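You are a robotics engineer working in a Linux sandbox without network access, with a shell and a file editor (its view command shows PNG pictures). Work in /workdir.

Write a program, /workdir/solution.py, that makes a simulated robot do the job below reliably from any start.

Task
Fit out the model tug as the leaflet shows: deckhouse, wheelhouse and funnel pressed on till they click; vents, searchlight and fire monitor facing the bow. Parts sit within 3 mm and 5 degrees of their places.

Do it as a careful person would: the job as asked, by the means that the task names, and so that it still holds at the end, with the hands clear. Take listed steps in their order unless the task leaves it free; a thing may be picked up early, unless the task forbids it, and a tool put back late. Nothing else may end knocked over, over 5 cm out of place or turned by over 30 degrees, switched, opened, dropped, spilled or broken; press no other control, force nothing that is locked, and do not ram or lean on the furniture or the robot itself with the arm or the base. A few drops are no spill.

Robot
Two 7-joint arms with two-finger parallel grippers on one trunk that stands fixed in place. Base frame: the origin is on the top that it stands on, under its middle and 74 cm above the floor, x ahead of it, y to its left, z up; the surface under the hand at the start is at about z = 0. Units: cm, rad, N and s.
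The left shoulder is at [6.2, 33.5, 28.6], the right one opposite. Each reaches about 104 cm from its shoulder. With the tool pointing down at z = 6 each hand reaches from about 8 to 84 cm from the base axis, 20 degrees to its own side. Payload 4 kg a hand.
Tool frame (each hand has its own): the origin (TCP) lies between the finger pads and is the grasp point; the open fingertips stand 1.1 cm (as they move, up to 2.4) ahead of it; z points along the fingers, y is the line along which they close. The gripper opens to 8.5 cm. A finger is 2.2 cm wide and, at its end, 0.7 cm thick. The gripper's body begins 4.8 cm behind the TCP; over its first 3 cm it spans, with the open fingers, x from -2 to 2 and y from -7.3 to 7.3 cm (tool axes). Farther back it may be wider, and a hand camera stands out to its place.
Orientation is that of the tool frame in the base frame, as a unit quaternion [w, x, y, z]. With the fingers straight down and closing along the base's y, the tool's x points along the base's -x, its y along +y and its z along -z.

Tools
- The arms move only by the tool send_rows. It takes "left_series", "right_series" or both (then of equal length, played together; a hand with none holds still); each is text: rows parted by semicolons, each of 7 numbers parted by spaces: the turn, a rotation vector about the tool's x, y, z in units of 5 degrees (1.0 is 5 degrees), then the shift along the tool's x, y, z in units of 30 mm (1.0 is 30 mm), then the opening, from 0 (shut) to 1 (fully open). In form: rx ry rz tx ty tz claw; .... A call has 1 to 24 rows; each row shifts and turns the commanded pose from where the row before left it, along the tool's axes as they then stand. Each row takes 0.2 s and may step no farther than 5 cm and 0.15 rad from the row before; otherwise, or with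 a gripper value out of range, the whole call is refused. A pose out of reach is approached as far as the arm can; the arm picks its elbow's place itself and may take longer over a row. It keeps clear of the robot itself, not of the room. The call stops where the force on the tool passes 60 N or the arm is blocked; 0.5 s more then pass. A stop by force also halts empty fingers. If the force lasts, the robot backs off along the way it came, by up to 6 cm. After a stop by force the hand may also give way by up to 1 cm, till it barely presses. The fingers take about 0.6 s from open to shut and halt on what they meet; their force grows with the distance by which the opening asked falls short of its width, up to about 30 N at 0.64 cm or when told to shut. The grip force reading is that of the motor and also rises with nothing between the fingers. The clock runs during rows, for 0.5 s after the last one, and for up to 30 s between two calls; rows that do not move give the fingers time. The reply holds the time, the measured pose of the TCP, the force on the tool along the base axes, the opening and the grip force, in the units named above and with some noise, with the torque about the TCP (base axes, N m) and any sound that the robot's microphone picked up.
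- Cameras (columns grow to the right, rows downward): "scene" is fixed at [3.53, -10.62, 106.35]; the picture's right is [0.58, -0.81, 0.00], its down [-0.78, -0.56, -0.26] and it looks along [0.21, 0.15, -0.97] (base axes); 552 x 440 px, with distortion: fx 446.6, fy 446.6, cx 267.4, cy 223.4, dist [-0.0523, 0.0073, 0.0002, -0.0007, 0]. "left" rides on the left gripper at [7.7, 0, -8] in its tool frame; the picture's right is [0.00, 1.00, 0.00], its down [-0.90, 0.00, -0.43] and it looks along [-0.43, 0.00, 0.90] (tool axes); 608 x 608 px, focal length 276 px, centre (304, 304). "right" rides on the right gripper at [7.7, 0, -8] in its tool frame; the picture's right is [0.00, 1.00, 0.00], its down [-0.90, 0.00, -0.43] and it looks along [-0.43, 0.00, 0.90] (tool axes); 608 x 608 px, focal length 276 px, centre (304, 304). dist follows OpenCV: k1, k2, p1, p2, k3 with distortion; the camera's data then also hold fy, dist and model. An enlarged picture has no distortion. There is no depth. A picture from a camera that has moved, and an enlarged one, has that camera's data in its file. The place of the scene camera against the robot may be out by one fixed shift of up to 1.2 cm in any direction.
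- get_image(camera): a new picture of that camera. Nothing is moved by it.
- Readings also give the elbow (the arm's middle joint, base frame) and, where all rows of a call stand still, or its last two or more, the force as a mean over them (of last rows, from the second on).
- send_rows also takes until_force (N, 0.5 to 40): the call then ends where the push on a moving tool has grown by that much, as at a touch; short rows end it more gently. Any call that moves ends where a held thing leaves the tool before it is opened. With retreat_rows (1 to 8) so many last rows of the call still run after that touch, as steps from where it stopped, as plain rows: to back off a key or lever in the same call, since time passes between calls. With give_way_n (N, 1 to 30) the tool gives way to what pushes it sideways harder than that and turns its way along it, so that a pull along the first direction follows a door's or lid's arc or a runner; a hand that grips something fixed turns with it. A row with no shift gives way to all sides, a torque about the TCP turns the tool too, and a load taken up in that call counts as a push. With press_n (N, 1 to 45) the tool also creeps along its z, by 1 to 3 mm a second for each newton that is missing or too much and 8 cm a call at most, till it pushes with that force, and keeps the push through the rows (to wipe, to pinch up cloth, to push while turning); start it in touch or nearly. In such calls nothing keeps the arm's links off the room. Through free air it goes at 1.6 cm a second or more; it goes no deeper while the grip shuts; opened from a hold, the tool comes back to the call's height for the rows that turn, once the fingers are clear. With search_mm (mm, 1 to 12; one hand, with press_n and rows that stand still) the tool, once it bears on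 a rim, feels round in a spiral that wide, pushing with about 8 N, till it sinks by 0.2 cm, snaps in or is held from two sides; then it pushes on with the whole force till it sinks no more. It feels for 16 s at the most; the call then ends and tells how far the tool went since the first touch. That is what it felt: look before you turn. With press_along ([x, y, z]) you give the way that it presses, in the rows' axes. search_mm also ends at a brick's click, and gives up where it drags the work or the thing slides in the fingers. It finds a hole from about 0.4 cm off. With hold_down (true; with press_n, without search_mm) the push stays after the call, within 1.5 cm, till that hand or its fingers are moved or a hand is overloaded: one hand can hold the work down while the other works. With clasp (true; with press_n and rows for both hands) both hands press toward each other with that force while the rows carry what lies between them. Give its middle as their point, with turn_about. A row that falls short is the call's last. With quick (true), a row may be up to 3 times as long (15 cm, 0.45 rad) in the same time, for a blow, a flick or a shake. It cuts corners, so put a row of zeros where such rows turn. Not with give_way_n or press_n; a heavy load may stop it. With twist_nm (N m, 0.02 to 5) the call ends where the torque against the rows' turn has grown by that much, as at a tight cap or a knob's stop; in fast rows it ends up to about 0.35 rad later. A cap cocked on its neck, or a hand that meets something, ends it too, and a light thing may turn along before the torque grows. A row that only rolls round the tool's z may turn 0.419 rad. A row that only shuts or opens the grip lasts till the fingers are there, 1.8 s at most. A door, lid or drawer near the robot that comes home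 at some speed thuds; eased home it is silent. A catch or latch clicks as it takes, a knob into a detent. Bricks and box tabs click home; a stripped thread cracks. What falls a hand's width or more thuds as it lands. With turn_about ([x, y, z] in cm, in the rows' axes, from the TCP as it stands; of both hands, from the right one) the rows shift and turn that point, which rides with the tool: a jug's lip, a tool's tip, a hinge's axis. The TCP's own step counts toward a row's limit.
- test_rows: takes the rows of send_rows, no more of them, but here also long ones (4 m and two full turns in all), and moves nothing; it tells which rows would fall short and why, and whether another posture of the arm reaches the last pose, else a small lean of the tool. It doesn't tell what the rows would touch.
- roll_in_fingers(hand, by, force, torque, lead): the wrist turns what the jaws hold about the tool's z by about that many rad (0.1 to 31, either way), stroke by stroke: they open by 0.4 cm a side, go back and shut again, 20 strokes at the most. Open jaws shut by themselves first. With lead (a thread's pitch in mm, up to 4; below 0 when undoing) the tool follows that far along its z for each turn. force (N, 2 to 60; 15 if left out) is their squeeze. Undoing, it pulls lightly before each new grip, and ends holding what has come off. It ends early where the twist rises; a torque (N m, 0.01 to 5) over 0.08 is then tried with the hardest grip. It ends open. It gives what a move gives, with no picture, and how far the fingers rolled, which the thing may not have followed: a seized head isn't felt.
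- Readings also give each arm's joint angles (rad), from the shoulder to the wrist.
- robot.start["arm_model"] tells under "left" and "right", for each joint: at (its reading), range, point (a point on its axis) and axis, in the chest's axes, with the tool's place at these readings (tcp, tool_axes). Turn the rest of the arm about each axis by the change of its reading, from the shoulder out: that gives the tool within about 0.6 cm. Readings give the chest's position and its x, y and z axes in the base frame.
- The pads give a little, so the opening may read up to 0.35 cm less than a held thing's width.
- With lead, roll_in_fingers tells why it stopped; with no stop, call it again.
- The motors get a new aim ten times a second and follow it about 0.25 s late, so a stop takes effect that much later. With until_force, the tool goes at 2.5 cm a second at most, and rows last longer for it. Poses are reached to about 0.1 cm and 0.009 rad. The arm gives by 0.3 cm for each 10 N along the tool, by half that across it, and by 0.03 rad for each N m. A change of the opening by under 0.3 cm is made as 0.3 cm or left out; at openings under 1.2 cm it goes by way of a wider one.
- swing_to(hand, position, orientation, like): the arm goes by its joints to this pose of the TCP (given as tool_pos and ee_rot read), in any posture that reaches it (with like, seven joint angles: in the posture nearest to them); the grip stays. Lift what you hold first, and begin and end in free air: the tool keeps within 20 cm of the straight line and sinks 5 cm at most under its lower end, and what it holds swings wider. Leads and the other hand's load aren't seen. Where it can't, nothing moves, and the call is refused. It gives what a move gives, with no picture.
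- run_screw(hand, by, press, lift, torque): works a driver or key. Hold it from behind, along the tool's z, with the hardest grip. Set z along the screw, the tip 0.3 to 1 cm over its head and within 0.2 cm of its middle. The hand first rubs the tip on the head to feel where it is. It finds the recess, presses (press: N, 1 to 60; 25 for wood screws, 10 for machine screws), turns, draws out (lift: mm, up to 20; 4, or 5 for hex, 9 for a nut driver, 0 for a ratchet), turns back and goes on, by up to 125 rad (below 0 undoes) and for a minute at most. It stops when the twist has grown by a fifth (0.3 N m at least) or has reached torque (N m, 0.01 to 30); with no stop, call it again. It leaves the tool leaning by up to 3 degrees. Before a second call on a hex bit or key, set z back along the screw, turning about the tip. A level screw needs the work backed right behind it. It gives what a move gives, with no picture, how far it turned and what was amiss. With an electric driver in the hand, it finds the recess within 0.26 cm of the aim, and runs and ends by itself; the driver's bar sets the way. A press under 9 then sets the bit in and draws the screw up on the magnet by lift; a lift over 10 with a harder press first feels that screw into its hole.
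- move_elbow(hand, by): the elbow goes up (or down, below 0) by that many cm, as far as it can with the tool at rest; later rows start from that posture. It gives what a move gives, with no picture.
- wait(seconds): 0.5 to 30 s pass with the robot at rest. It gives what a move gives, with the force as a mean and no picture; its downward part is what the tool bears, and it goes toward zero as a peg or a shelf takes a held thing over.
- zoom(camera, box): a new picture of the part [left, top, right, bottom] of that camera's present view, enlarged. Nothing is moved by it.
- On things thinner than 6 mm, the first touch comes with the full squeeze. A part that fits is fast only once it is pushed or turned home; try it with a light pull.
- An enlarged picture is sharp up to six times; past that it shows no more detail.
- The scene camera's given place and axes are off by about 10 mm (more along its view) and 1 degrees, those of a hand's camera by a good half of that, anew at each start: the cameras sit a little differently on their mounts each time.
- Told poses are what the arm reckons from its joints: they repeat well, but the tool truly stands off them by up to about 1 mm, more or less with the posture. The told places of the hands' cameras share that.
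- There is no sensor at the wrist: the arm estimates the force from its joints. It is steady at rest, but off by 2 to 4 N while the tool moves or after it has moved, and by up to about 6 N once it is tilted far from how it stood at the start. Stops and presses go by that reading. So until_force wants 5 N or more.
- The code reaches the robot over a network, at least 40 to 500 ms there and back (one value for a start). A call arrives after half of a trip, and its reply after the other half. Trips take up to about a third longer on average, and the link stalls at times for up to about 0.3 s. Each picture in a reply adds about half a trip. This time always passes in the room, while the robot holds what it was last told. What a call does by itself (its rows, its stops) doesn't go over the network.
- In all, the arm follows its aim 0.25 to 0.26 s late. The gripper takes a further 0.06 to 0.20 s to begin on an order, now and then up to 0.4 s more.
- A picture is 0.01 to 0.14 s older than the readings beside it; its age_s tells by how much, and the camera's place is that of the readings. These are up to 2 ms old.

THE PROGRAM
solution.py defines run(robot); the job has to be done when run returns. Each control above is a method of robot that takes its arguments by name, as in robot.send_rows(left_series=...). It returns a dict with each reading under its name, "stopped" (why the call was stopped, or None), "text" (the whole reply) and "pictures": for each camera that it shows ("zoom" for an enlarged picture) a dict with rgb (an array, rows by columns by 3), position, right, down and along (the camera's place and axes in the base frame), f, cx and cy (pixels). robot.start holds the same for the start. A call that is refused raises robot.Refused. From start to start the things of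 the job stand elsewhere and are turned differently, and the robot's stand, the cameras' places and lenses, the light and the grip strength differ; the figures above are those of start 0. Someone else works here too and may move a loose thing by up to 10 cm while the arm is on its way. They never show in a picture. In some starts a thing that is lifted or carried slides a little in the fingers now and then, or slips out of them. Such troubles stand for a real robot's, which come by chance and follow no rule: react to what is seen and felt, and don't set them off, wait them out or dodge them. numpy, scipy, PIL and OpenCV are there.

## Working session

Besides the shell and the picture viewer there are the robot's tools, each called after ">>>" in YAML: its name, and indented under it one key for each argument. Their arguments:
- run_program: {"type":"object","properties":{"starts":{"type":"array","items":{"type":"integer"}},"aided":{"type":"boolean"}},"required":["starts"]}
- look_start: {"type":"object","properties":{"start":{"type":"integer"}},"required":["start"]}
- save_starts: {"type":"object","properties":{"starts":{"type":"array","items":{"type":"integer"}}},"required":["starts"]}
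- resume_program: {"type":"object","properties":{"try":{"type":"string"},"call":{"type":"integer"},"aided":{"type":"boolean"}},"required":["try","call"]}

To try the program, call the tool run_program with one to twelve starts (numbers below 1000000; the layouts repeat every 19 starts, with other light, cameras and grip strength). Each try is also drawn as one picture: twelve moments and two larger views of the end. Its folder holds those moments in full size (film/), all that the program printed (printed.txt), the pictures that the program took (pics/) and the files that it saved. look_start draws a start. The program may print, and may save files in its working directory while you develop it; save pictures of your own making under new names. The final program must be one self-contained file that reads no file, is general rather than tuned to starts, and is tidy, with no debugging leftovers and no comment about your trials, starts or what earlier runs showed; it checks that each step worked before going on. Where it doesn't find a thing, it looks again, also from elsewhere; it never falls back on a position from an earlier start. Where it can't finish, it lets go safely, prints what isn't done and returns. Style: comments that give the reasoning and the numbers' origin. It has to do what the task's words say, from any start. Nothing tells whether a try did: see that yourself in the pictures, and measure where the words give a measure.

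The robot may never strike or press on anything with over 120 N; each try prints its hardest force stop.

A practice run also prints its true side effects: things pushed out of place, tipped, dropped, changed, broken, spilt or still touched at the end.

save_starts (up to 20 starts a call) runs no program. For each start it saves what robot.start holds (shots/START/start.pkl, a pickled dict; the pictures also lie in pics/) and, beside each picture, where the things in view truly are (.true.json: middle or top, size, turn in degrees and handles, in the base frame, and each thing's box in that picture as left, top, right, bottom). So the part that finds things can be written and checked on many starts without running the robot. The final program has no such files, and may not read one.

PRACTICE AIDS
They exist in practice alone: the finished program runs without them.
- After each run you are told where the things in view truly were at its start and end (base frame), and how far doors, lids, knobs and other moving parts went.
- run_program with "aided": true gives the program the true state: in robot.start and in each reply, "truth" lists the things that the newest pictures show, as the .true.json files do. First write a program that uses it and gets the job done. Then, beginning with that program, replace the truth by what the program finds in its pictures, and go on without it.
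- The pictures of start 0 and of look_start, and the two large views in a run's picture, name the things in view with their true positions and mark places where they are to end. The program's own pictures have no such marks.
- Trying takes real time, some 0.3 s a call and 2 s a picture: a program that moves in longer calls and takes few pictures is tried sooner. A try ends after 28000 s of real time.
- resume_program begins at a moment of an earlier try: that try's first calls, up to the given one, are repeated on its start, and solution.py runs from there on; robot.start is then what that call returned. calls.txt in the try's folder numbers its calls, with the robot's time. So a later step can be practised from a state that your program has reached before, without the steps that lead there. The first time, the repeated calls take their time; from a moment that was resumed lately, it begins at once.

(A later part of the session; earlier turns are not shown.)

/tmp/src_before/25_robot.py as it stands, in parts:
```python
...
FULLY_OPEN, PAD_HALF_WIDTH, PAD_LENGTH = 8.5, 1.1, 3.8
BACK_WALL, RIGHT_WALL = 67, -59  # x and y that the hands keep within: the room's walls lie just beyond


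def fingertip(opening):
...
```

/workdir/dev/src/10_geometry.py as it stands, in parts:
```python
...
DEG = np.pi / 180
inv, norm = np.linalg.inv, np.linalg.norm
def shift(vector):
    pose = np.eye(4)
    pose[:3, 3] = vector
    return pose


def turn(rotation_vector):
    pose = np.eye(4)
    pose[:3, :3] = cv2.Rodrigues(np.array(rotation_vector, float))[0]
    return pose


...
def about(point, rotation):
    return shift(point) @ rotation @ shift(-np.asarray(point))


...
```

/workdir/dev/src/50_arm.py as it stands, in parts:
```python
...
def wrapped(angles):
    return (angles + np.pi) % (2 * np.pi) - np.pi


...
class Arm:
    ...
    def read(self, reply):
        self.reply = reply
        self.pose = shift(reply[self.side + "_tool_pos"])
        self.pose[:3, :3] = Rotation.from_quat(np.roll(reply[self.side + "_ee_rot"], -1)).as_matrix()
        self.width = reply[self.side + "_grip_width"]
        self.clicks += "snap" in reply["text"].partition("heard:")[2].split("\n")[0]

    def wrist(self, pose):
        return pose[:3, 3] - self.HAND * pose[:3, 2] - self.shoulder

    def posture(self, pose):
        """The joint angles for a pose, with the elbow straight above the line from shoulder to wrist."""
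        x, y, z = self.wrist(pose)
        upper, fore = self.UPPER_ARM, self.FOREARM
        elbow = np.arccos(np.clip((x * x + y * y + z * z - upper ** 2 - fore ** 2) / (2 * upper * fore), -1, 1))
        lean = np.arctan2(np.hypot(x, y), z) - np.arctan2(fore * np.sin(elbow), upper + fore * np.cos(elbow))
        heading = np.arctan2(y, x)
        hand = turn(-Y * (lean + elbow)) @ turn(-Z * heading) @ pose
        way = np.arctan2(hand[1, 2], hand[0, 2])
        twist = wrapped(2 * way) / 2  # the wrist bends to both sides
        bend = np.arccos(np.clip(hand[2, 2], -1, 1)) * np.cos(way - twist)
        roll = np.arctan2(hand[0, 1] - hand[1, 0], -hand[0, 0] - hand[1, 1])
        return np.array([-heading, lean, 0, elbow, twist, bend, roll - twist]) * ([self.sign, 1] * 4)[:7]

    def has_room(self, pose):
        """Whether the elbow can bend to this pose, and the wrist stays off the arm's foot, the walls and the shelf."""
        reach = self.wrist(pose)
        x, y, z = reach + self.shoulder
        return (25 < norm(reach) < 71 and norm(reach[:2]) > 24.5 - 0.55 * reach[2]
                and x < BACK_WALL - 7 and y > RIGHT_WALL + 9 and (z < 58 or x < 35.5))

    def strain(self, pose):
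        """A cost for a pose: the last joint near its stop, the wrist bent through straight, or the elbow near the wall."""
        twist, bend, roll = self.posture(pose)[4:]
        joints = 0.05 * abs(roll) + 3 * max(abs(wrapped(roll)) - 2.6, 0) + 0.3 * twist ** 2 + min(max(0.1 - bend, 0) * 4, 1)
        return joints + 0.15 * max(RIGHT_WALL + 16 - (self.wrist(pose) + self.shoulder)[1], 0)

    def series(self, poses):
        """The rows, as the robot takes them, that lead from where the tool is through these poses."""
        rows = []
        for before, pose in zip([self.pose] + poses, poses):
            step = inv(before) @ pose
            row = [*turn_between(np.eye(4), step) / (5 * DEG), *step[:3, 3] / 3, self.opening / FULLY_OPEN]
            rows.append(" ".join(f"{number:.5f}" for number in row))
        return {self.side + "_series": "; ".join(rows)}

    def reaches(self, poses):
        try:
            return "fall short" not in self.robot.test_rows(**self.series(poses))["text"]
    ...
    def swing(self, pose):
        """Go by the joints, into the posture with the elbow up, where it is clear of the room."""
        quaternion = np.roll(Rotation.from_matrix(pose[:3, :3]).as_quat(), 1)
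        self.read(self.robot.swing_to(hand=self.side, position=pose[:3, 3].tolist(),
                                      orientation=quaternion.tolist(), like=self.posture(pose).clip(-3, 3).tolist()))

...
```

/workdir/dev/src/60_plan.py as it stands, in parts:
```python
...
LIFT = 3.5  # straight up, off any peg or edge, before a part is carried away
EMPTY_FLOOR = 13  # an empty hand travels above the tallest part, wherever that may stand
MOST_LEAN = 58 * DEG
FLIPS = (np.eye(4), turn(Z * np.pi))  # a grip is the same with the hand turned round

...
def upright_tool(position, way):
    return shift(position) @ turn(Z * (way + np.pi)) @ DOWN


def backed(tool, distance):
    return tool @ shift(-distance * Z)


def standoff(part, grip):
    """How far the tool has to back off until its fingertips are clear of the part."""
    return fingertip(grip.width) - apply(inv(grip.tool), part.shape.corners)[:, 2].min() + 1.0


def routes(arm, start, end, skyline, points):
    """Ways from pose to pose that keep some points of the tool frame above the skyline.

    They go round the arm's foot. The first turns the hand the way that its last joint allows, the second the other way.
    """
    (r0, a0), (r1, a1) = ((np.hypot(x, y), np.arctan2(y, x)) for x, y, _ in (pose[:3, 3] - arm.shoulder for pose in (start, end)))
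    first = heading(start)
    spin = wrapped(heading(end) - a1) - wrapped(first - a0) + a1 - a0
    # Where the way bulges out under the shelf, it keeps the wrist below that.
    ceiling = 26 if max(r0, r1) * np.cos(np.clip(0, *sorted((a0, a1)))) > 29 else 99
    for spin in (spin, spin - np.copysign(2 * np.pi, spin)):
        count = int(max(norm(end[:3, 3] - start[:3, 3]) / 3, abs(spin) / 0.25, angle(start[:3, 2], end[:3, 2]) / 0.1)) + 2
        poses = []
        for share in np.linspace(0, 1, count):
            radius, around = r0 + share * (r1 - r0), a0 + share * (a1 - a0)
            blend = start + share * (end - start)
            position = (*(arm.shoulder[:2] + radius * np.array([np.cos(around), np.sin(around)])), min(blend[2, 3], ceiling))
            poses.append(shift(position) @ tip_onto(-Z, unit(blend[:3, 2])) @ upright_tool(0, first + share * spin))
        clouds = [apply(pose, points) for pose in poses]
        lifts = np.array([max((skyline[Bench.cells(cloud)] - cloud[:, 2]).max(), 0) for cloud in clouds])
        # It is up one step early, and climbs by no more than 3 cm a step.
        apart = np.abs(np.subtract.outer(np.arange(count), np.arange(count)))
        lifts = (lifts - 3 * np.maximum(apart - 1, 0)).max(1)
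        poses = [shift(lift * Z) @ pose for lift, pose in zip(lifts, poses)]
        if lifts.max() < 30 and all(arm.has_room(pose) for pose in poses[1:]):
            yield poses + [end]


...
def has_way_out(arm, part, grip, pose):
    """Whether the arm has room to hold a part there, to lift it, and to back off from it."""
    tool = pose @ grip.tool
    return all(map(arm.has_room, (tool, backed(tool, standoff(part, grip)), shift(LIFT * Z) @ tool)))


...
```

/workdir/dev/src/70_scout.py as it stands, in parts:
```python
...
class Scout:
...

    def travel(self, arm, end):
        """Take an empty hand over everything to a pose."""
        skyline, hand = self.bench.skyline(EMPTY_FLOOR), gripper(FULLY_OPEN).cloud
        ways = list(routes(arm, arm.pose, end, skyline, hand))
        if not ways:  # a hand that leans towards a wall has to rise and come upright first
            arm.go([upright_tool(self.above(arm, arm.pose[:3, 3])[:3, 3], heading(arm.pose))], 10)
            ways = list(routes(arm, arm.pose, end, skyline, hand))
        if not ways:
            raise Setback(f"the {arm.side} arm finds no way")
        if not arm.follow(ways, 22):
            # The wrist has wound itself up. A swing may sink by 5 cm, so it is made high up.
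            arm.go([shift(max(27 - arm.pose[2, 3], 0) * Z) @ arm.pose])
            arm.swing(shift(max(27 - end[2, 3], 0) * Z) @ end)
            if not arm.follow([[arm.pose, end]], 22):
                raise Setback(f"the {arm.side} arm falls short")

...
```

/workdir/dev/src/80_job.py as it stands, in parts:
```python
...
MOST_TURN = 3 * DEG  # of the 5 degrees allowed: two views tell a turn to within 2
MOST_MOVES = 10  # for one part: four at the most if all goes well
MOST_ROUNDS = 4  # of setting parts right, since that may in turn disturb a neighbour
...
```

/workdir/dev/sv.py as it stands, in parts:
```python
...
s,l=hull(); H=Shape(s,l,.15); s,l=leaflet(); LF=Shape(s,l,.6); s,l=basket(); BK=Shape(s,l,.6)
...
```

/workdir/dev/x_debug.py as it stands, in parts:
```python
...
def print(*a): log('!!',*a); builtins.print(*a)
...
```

```bash
cd /workdir/dev && export OMP_NUM_THREADS=1; cat > /tmp/e.py <<'E'
def s(f,a,b):
    t=open(f).read(); assert t.count(a)==1,(f,a,t.count(a)); open(f,'w').write(t.replace(a,b))
A='src/50_arm.py'
s(A,'''        way = np.arctan2(hand[1, 2], hand[0, 2])
        twist = wrapped(2 * way) / 2  # the wrist bends to both sides
        bend = np.arccos(np.clip(hand[2, 2], -1, 1)) * np.cos(way - twist)
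''','''        twist, bend = np.arctan2(hand[1, 2], hand[0, 2]), np.arccos(np.clip(hand[2, 2], -1, 1))
''')
s(A,"twist, bend, roll - twist]) *","twist, bend, wrapped(roll - twist)]) *")
s(A,'''        """Whether the elbow can bend to this pose, and the wrist stays off the arm's foot, the walls and the shelf."""
        reach = self.wrist(pose)
        x, y, z = reach + self.shoulder
        return (25 < norm(reach) < 71 and norm(reach[:2]) > 24.5 - 0.55 * reach[2]
                and x < BACK_WALL - 7 and y > RIGHT_WALL + 9 and (z < 58 or x < 35.5))

    def strain(self, pose):
        """A cost for a pose: the last joint near its stop, the wrist bent through straight, or the elbow near the wall."""
        twist, bend, roll = self.posture(pose)[4:]
        joints = 0.05 * abs(roll) + 3 * max(abs(wrapped(roll)) - 2.6, 0) + 0.3 * twist ** 2 + min(max(0.1 - bend, 0) * 4, 1)
''','''        """Whether the elbow can bend to this pose, and the wrist stays off the arm's foot, the walls and the shelf."""
        reach = self.wrist(pose)
        x, y, z = reach + self.shoulder
        return (25 < norm(reach) < 71 and norm(reach[:2]) > 24.5 - 0.55 * reach[2]  # 25 cm is at the elbow's stop
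                and x < BACK_WALL - 7 and y > RIGHT_WALL + 9 and (z < SHELF[1] - 8 or x < SHELF[0] - 8))

    def droop(self, pose):
        """By what angle the hand hangs down from the forearm's line.

        A wrist that passes through straight comes out bent backwards, with the forearm twisted to its
        stop. From then on it forces the elbow sideways, so poses and routes keep the hand hanging.
        """
        twist, bend = self.posture(pose)[4:6]
        return bend * np.cos(twist)

    def bent_backwards(self):
        return self.reply[self.side + "_joint angles"][5] < 0

    def strain(self, pose):
        """A cost for a pose: the last joint near its stop at 3.05, the forearm twisted, or the elbow near the wall."""
        twist, _, roll = self.posture(pose)[4:]
        joints = 0.05 * abs(roll) + 3 * max(abs(roll) - 2.6, 0) + 0.3 * twist ** 2
''')
s('src/25_robot.py',"the room's walls lie just beyond\n","the room's walls lie just beyond\nSHELF = (43.5, 66)  # x of the front and z of the underside of the shelf on the back wall\n")
P='src/60_plan.py'
s(P,'''        # It is up one step early''','''        lifts = np.maximum(lifts, [next((lift for lift in range(0, 12, 2) if arm.droop(shift(lift * Z) @ pose) > 0.3), 12)
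                                   for pose in poses])
        # It is up one step early''')
s(P,'''    return all(map(arm.has_room, (tool, backed(tool, standoff(part, grip)), shift(LIFT * Z) @ tool)))''',
'''    poses = (tool, backed(tool, standoff(part, grip)), shift(LIFT * Z) @ tool)
    return all(map(arm.has_room, poses)) and min(map(arm.droop, poses)) > LEAST_DROOP''')
s(P,"MOST_LEAN = 58 * DEG\n","MOST_LEAN = 58 * DEG  # from upright; beyond that the hand's body comes near the table\nLEAST_DROOP = 0.12  # an upright hand at the table has 0.2 at the least\n")
S='src/70_scout.py'
s(S,'''    def travel(self, arm, end):
        """Take an empty hand over everything to a pose."""
''','''    def travel(self, arm, end):
        """Take an empty hand to a pose, with its wrist the right way round."""
        if arm.bent_backwards():  # with the hand nearly in line with the forearm, it takes only a small swing to mend that
            spot = (48, 33 * arm.sign, 24)
            self.cross_over(arm, about(spot, turn(-Y * 28 * DEG)) @ upright_tool(spot, np.pi / 2))
            arm.swing(arm.pose)
        self.cross_over(arm, end)

    def cross_over(self, arm, end):
        """Take an empty hand over everything to a pose."""
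''')
s('src/80_job.py',"MOST_MOVES = 10 ","MOST_MOVES = 16 ")
E
python3 /tmp/e.py; (python3 p1.py 0 1 2 3 4 5 6 7 8 9 > /tmp/p1c.txt 2>&1 & python3 p1.py 10 11 12 13 14 15 16 17 18 > /tmp/p1d.txt 2>&1; wait); cat > dif.py <<'E'
import re,sys
def rd(*f): return {l.split(':')[0]:re.findall(r'(?:deckh|windl|winch|lifeb|flags|port |starb|funne|wheel|roof|fire |searc|mast)(?:<\d+>|\([^)]*\)| NONE!!)*',re.sub(r' \d+s\)',')',l).replace('0,0)',')')) for x in f for l in open(x)}
a,b=rd('/tmp/p1a.txt','/tmp/p1b.txt'),rd('/tmp/p1c.txt','/tmp/p1d.txt')
for k in b:
    for x,y in zip(a[k],b[k]):
        if x!=y: print(k,x,'->',y)
E
python3 dif.py; grep -o " [0-9]*s$" /tmp/p1c.txt /tmp/p1d.txt | cut -d: -f2 | tr -d '\n'
```

```text
0 windl<115>(y24,24)<115>(y48,47)<20>(y0,20)(x) -> windl<115>(y24,24)<115>(y40,47)<28>(y0,28)(x)
0 winch<104>(y16,46)<42>(y8,34)(y) -> winch<104>(y16,46)<42>(y0,42)(y)
5 port (x16,16) -> port (x8,8T)
12 lifeb<81>(y8,47)<42>(y10,32) -> lifeb<81>(y8,47)<42>(y8,34)(x)
13 flags(y32,32) -> flags(x16,16)(y8,8)
13 mast(x32,32) -> mast(y8,8)(x)
14 port <58>(x~24,24)<58>(x50,8) -> port <58>(x~24,24)<58>(x58,0)
15 lifeb<80>(y48,32) -> lifeb<80>(y40,40)(x)
17 windl<28>(x23,24) -> windl<28>(y17,23)(x)
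18 lifeb<80>(y24,24)<80>(y32,38)<10>(x1) -> lifeb<80>(y24,24)<80>(y48,32)
18 port <90>(x11,11)<90>(x49,42)(x) -> port <90>(x~8,8t)<90>(x~40,50)(x)
 26s 12s 28s 10s 14s 25s 6s 7s 9s 8s 12s 31s 14s 16s 18s 20s 10s 5s 15s
```

```bash
cd /workdir/dev; ls; wc -l src/*; cat mk.py; ls /workdir; free -m; df -h /workdir | tail -1
```

```text
b1.py
base0.py
cal0.py
cal19.pkl
cal19.py
cal7.pkl
cal7b.pkl
cams.pkl
col.pkl
col.py
dif.py
draw.py
e1.py
e2.py
e3.py
e4.py
e5.py
ed.py
furn.pkl
g1.py
g2.py
i1.py
i2.py
joint.py
lg
m1.py
meas.py
mk.py
models.txt
models0.txt
models_head.txt
mont.py
old_70_job.txt
opt.py
opt2.py
opt7.py
p1.py
p2.py
p3.py
p4.py
p5.py
q1.py
q2.py
q3.py
q4.py
rv.py
s1.py
s2.py
src
st.py
sv.py
t1.py
t2.py
t3.py
th.py
tools.py
w1.py
x_again.py
x_debug.py
x_exp.py
x_fault.py
x_probe.py
x_room.py
x_survey.py
x_tw.py
y1.py
   266 src/10_geometry.py
   174 src/20_models.py
    47 src/25_robot.py
   175 src/30_view.py
   245 src/40_search.py
   198 src/50_arm.py
   158 src/55_kit.py
   285 src/60_plan.py
   262 src/70_scout.py
   327 src/80_job.py
  2137 total
import sys,glob,re
def models():
    return open('/workdir/dev/models_head.txt').read()+'\n\n'+open('/workdir/dev/models.txt').read().replace('~','').strip()+'\n'
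if __name__=='__main__':
    open('/workdir/dev/src/20_models.py','w').write(models())
    parts=[open(f).read().strip() for f in sorted(glob.glob('/workdir/dev/src/*.py'))+sys.argv[1:]]
    open('/workdir/solution.py','w').write('\n\n\n'.join(parts)+'\n')
data
dev
pics
runs
shots
solution.py
start0
               total        used        free      shared  buff/cache   available
Mem:            3984         360        3388          13         480        3624
Swap:              0           0           0
/dev/vda        252G  4.2G   78G   6% /
```

```bash
cd /workdir/dev; cat src/50_arm.py
```

```text
# ---------------------------------------------------------------- arms

class Setback(Exception):
    """A step did not work."""


def wrapped(angles):
    return (angles + np.pi) % (2 * np.pi) - np.pi


def between(first, second, share):
    pose = turn(share * turn_between(first, second)) @ first
    pose[:3, 3] = first[:3, 3] + share * (second[:3, 3] - first[:3, 3])
    return pose


def steps_along(poses, length, swing):
    """The poses after the first, with more between them so that no step is longer or turns more than given."""
    steps = []
    for first, second in zip(poses, poses[1:]):
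        count = max(norm(second[:3, 3] - first[:3, 3]) / length, norm(turn_between(first, second)) / swing, 1)
        steps += [between(first, second, share) for share in np.linspace(0, 1, int(np.ceil(count)) + 1)[1:]]
    return steps


def thinned(route):
    """At most nine poses of a route, with its first and last stretch: for asking the robot about it."""
    return [route[i] for i in np.unique(np.linspace(0, len(route) - 2, 8).round().astype(int))] + route[-1:]


def stitched(tiles):
    """One picture from overlapping enlargements of one view. Each has its own exposure."""
    centres = np.array([(tile["cx"], tile["cy"]) for tile in tiles])
    corners = centres.max(0) - centres
    side = len(tiles[0]["rgb"])
    size = tuple(int(n) + side for n in corners.max(0))
    ramp = np.minimum(np.arange(1, side + 1), np.arange(side, 0, -1)).astype(np.float32)
    total, weights = np.zeros((size[1], size[0], 3), np.float32), np.full((size[1], size[0], 1), 1e-9, np.float32)
    for tile, corner in zip(tiles, corners):
        move = np.column_stack([np.eye(2), corner])
        rgb = cv2.warpAffine(np.asarray(tile["rgb"], np.float32), move, size, borderMode=cv2.BORDER_REPLICATE)
        weight = cv2.warpAffine(np.outer(ramp, ramp), move, size)[..., None]
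        shared = (np.minimum(weight, weights) > 1)[..., 0]
        if shared.any():
            rgb *= (total[shared] / weights[shared]).sum(0) / (rgb[shared].sum(0) + 1)
        total += rgb * weight
        weights += weight
    return dict(tiles[0], rgb=total / weights, cx=centres[:, 0].max(), cy=centres[:, 1].max())


class Arm:
    UPPER_ARM, FOREARM, HAND = 42.1, 31.4, 31.0  # between the joints of the robot's arm model

    def __init__(self, robot, side):
        self.robot, self.side = robot, side
        self.sign = 1 if side == "left" else -1
        joints = np.array(robot.start["arm_model"][side]["point"]) + robot.start["chest position"]
        self.shoulder = np.append(joints[0, :2], joints[1, 2])
        self.lens = robot.start["pictures"][side]
        self.mount_error = np.eye(4)
        self.biases = []  # by which the told places of the camera disagreed with those of the tool
        # The camera's colour cast is that of the light, nearly grey pixels: mostly the table.
        pixels = np.asarray(self.lens["rgb"], np.float32)[::4, ::4].reshape(-1, 3) + 1
        pixels = pixels[pixels.mean(1) >= np.median(pixels.mean(1))]
        pixels /= pixels.mean(1, keepdims=True)
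        self.white = np.median(pixels[np.ptp(pixels, axis=1) <= max(0.22, np.ptp(pixels, axis=1).min())], axis=0)
        self.clicks = 0
        self.read(robot.start)
        self.opening = min(self.width, FULLY_OPEN)

    def read(self, reply):
        self.reply = reply
        self.pose = shift(reply[self.side + "_tool_pos"])
        self.pose[:3, :3] = Rotation.from_quat(np.roll(reply[self.side + "_ee_rot"], -1)).as_matrix()
        self.width = reply[self.side + "_grip_width"]
        self.clicks += "snap" in reply["text"].partition("heard:")[2].split("\n")[0]

    def wrist(self, pose):
        return pose[:3, 3] - self.HAND * pose[:3, 2] - self.shoulder

    def posture(self, pose):
        """The joint angles for a pose, with the elbow straight above the line from shoulder to wrist."""
        x, y, z = self.wrist(pose)
        upper, fore = self.UPPER_ARM, self.FOREARM
        elbow = np.arccos(np.clip((x * x + y * y + z * z - upper ** 2 - fore ** 2) / (2 * upper * fore), -1, 1))
        lean = np.arctan2(np.hypot(x, y), z) - np.arctan2(fore * np.sin(elbow), upper + fore * np.cos(elbow))
        heading = np.arctan2(y, x)
        hand = turn(-Y * (lean + elbow)) @ turn(-Z * heading) @ pose
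        twist, bend = np.arctan2(hand[1, 2], hand[0, 2]), np.arccos(np.clip(hand[2, 2], -1, 1))
        roll = np.arctan2(hand[0, 1] - hand[1, 0], -hand[0, 0] - hand[1, 1])
        return np.array([-heading, lean, 0, elbow, twist, bend, wrapped(roll - twist)]) * ([self.sign, 1] * 4)[:7]

    def has_room(self, pose):
        """Whether the elbow can bend to this pose, and the wrist stays off the arm's foot, the walls and the shelf."""
        reach = self.wrist(pose)
        x, y, z = reach + self.shoulder
        return (25 < norm(reach) < 71 and norm(reach[:2]) > 24.5 - 0.55 * reach[2]  # 25 cm is at the elbow's stop
                and x < BACK_WALL - 7 and y > RIGHT_WALL + 9 and (z < SHELF[1] - 8 or x < SHELF[0] - 8))

    def droop(self, pose):
        """By what angle the hand hangs down from the forearm's line.

        A wrist that passes through straight comes out bent backwards, with the forearm twisted to its
        stop. From then on it forces the elbow sideways, so poses and routes keep the hand hanging.
        """
        twist, bend = self.posture(pose)[4:6]
        return bend * np.cos(twist)

    def bent_backwards(self):
        return self.reply[self.side + "_joint angles"][5] < 0

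    def strain(self, pose):
        """A cost for a pose: the last joint near its stop at 3.05, the forearm twisted, or the elbow near the wall."""
        twist, _, roll = self.posture(pose)[4:]
        joints = 0.05 * abs(roll) + 3 * max(abs(roll) - 2.6, 0) + 0.3 * twist ** 2
        return joints + 0.15 * max(RIGHT_WALL + 16 - (self.wrist(pose) + self.shoulder)[1], 0)

    def series(self, poses):
        """The rows, as the robot takes them, that lead from where the tool is through these poses."""
        rows = []
        for before, pose in zip([self.pose] + poses, poses):
            step = inv(before) @ pose
            row = [*turn_between(np.eye(4), step) / (5 * DEG), *step[:3, 3] / 3, self.opening / FULLY_OPEN]
            rows.append(" ".join(f"{number:.5f}" for number in row))
        return {self.side + "_series": "; ".join(rows)}

    def reaches(self, poses):
        try:
            return "fall short" not in self.robot.test_rows(**self.series(poses))["text"]
        except self.robot.Refused:
            return False

    def go(self, poses, speed=20.0, rest=0, **feeling):
        """Go straight from pose to pose (cm/s) and rest for some rows. Tells whether nothing stopped that."""
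        steps = steps_along([self.pose] + poses, 0.2 * speed, min(0.14, 0.012 * speed))
        steps += ([self.pose] + steps)[-1:] * rest
        for first in range(0, len(steps), 24):
            self.read(self.robot.send_rows(**self.series(steps[first:first + 24]), **feeling))
            if self.reply["stopped"]:
                return False
        return True

    def follow(self, ways, speed):
        """Go along the first of some routes that the joints allow. Tells whether there is one."""
        route = next((route for route in ways if self.reaches(thinned(route))), [])
        for first in range(0, len(route), 4):
            if not self.go(route[first:first + 4], speed, rest=1):
                raise Setback(f"the {self.side} hand was stopped on its way")
            self.raise_elbow()
        return bool(route)

    def distance(self, pose):
        return norm((pose - self.pose)[:3, 3])

    def trim(self, pose, tolerance):
        """Go exactly to a near pose. The arm ignores changes under 0.1 cm, so it comes down onto it by a longer step."""
        for _ in range(4):
            if self.distance(pose) > tolerance or norm(turn_between(self.pose, pose)) > 0.006:
                self.go([shift(0.4 * Z) @ pose, pose], 10, rest=1)

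    def grip(self, opening):
        self.opening = min(opening, FULLY_OPEN)
        self.go([], rest=3)

    def press_down(self, force, rows, **feeling):
        self.go([], rest=rows, press_n=force, press_along=(-self.pose[2, :3]).tolist(), **feeling)

    def raise_elbow(self):
        """Left to itself the elbow wanders sideways, in the end as far as the wall."""
        sideways = unit(np.cross(self.wrist(self.pose), Z))
        if abs((self.reply[self.side + "_elbow"] - self.shoulder) @ sideways) > 4:
            self.read(self.robot.move_elbow(hand=self.side, by=15))

    def swing(self, pose):
        """Go by the joints, into the posture with the elbow up, where it is clear of the room."""
        quaternion = np.roll(Rotation.from_matrix(pose[:3, :3]).as_quat(), 1)
        self.read(self.robot.swing_to(hand=self.side, position=pose[:3, 3].tolist(),
                                      orientation=quaternion.tolist(), like=self.posture(pose).clip(-3, 3).tolist()))

    def look(self, points, detail=0.0):
        """A view of the region round some points: one enlargement, or several for a detail in pixels per cm."""
        seen = apply(inv(self.pose @ MOUNT @ self.mount_error), points)
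        full = len(self.lens["rgb"])
        pixels = np.clip(full / 2 + self.lens["f"] * seen[:, :2] / np.maximum(seen[:, 2:], 1), 0, full)
        low, high = pixels.min(0), pixels.max(0)
        side = min((high - low).max() + 1, full * self.lens["f"] / max(seen[:, 2].mean() * detail, 1))
        side = int(np.clip(side, full / 6 + 1, full))  # sharp up to six times
        counts = np.ceil(np.maximum(high - low - side, 0) / (0.92 * side)).astype(int) + 1
        slack = np.maximum(side - (high - low), 0) / 2
        corners = grid(*map(np.linspace, low - slack, high + slack - side, counts)).clip(0, full - side).astype(int)
        tiles = [self.robot.zoom(camera=self.side, box=[left, top, left + side, top + side])["pictures"]["zoom"]
                 for left, top in corners.tolist()]
        picture = stitched(tiles)
        self.biases.append(picture["position"] - (self.pose @ MOUNT)[:3, 3])
        picture.update(rgb=picture["rgb"] / self.white, position=picture["position"] - np.median(self.biases, axis=0))
        view = View(picture, np.clip(self.width, 0, FULLY_OPEN))
        view.camera = view.told @ self.mount_error
        return view
```

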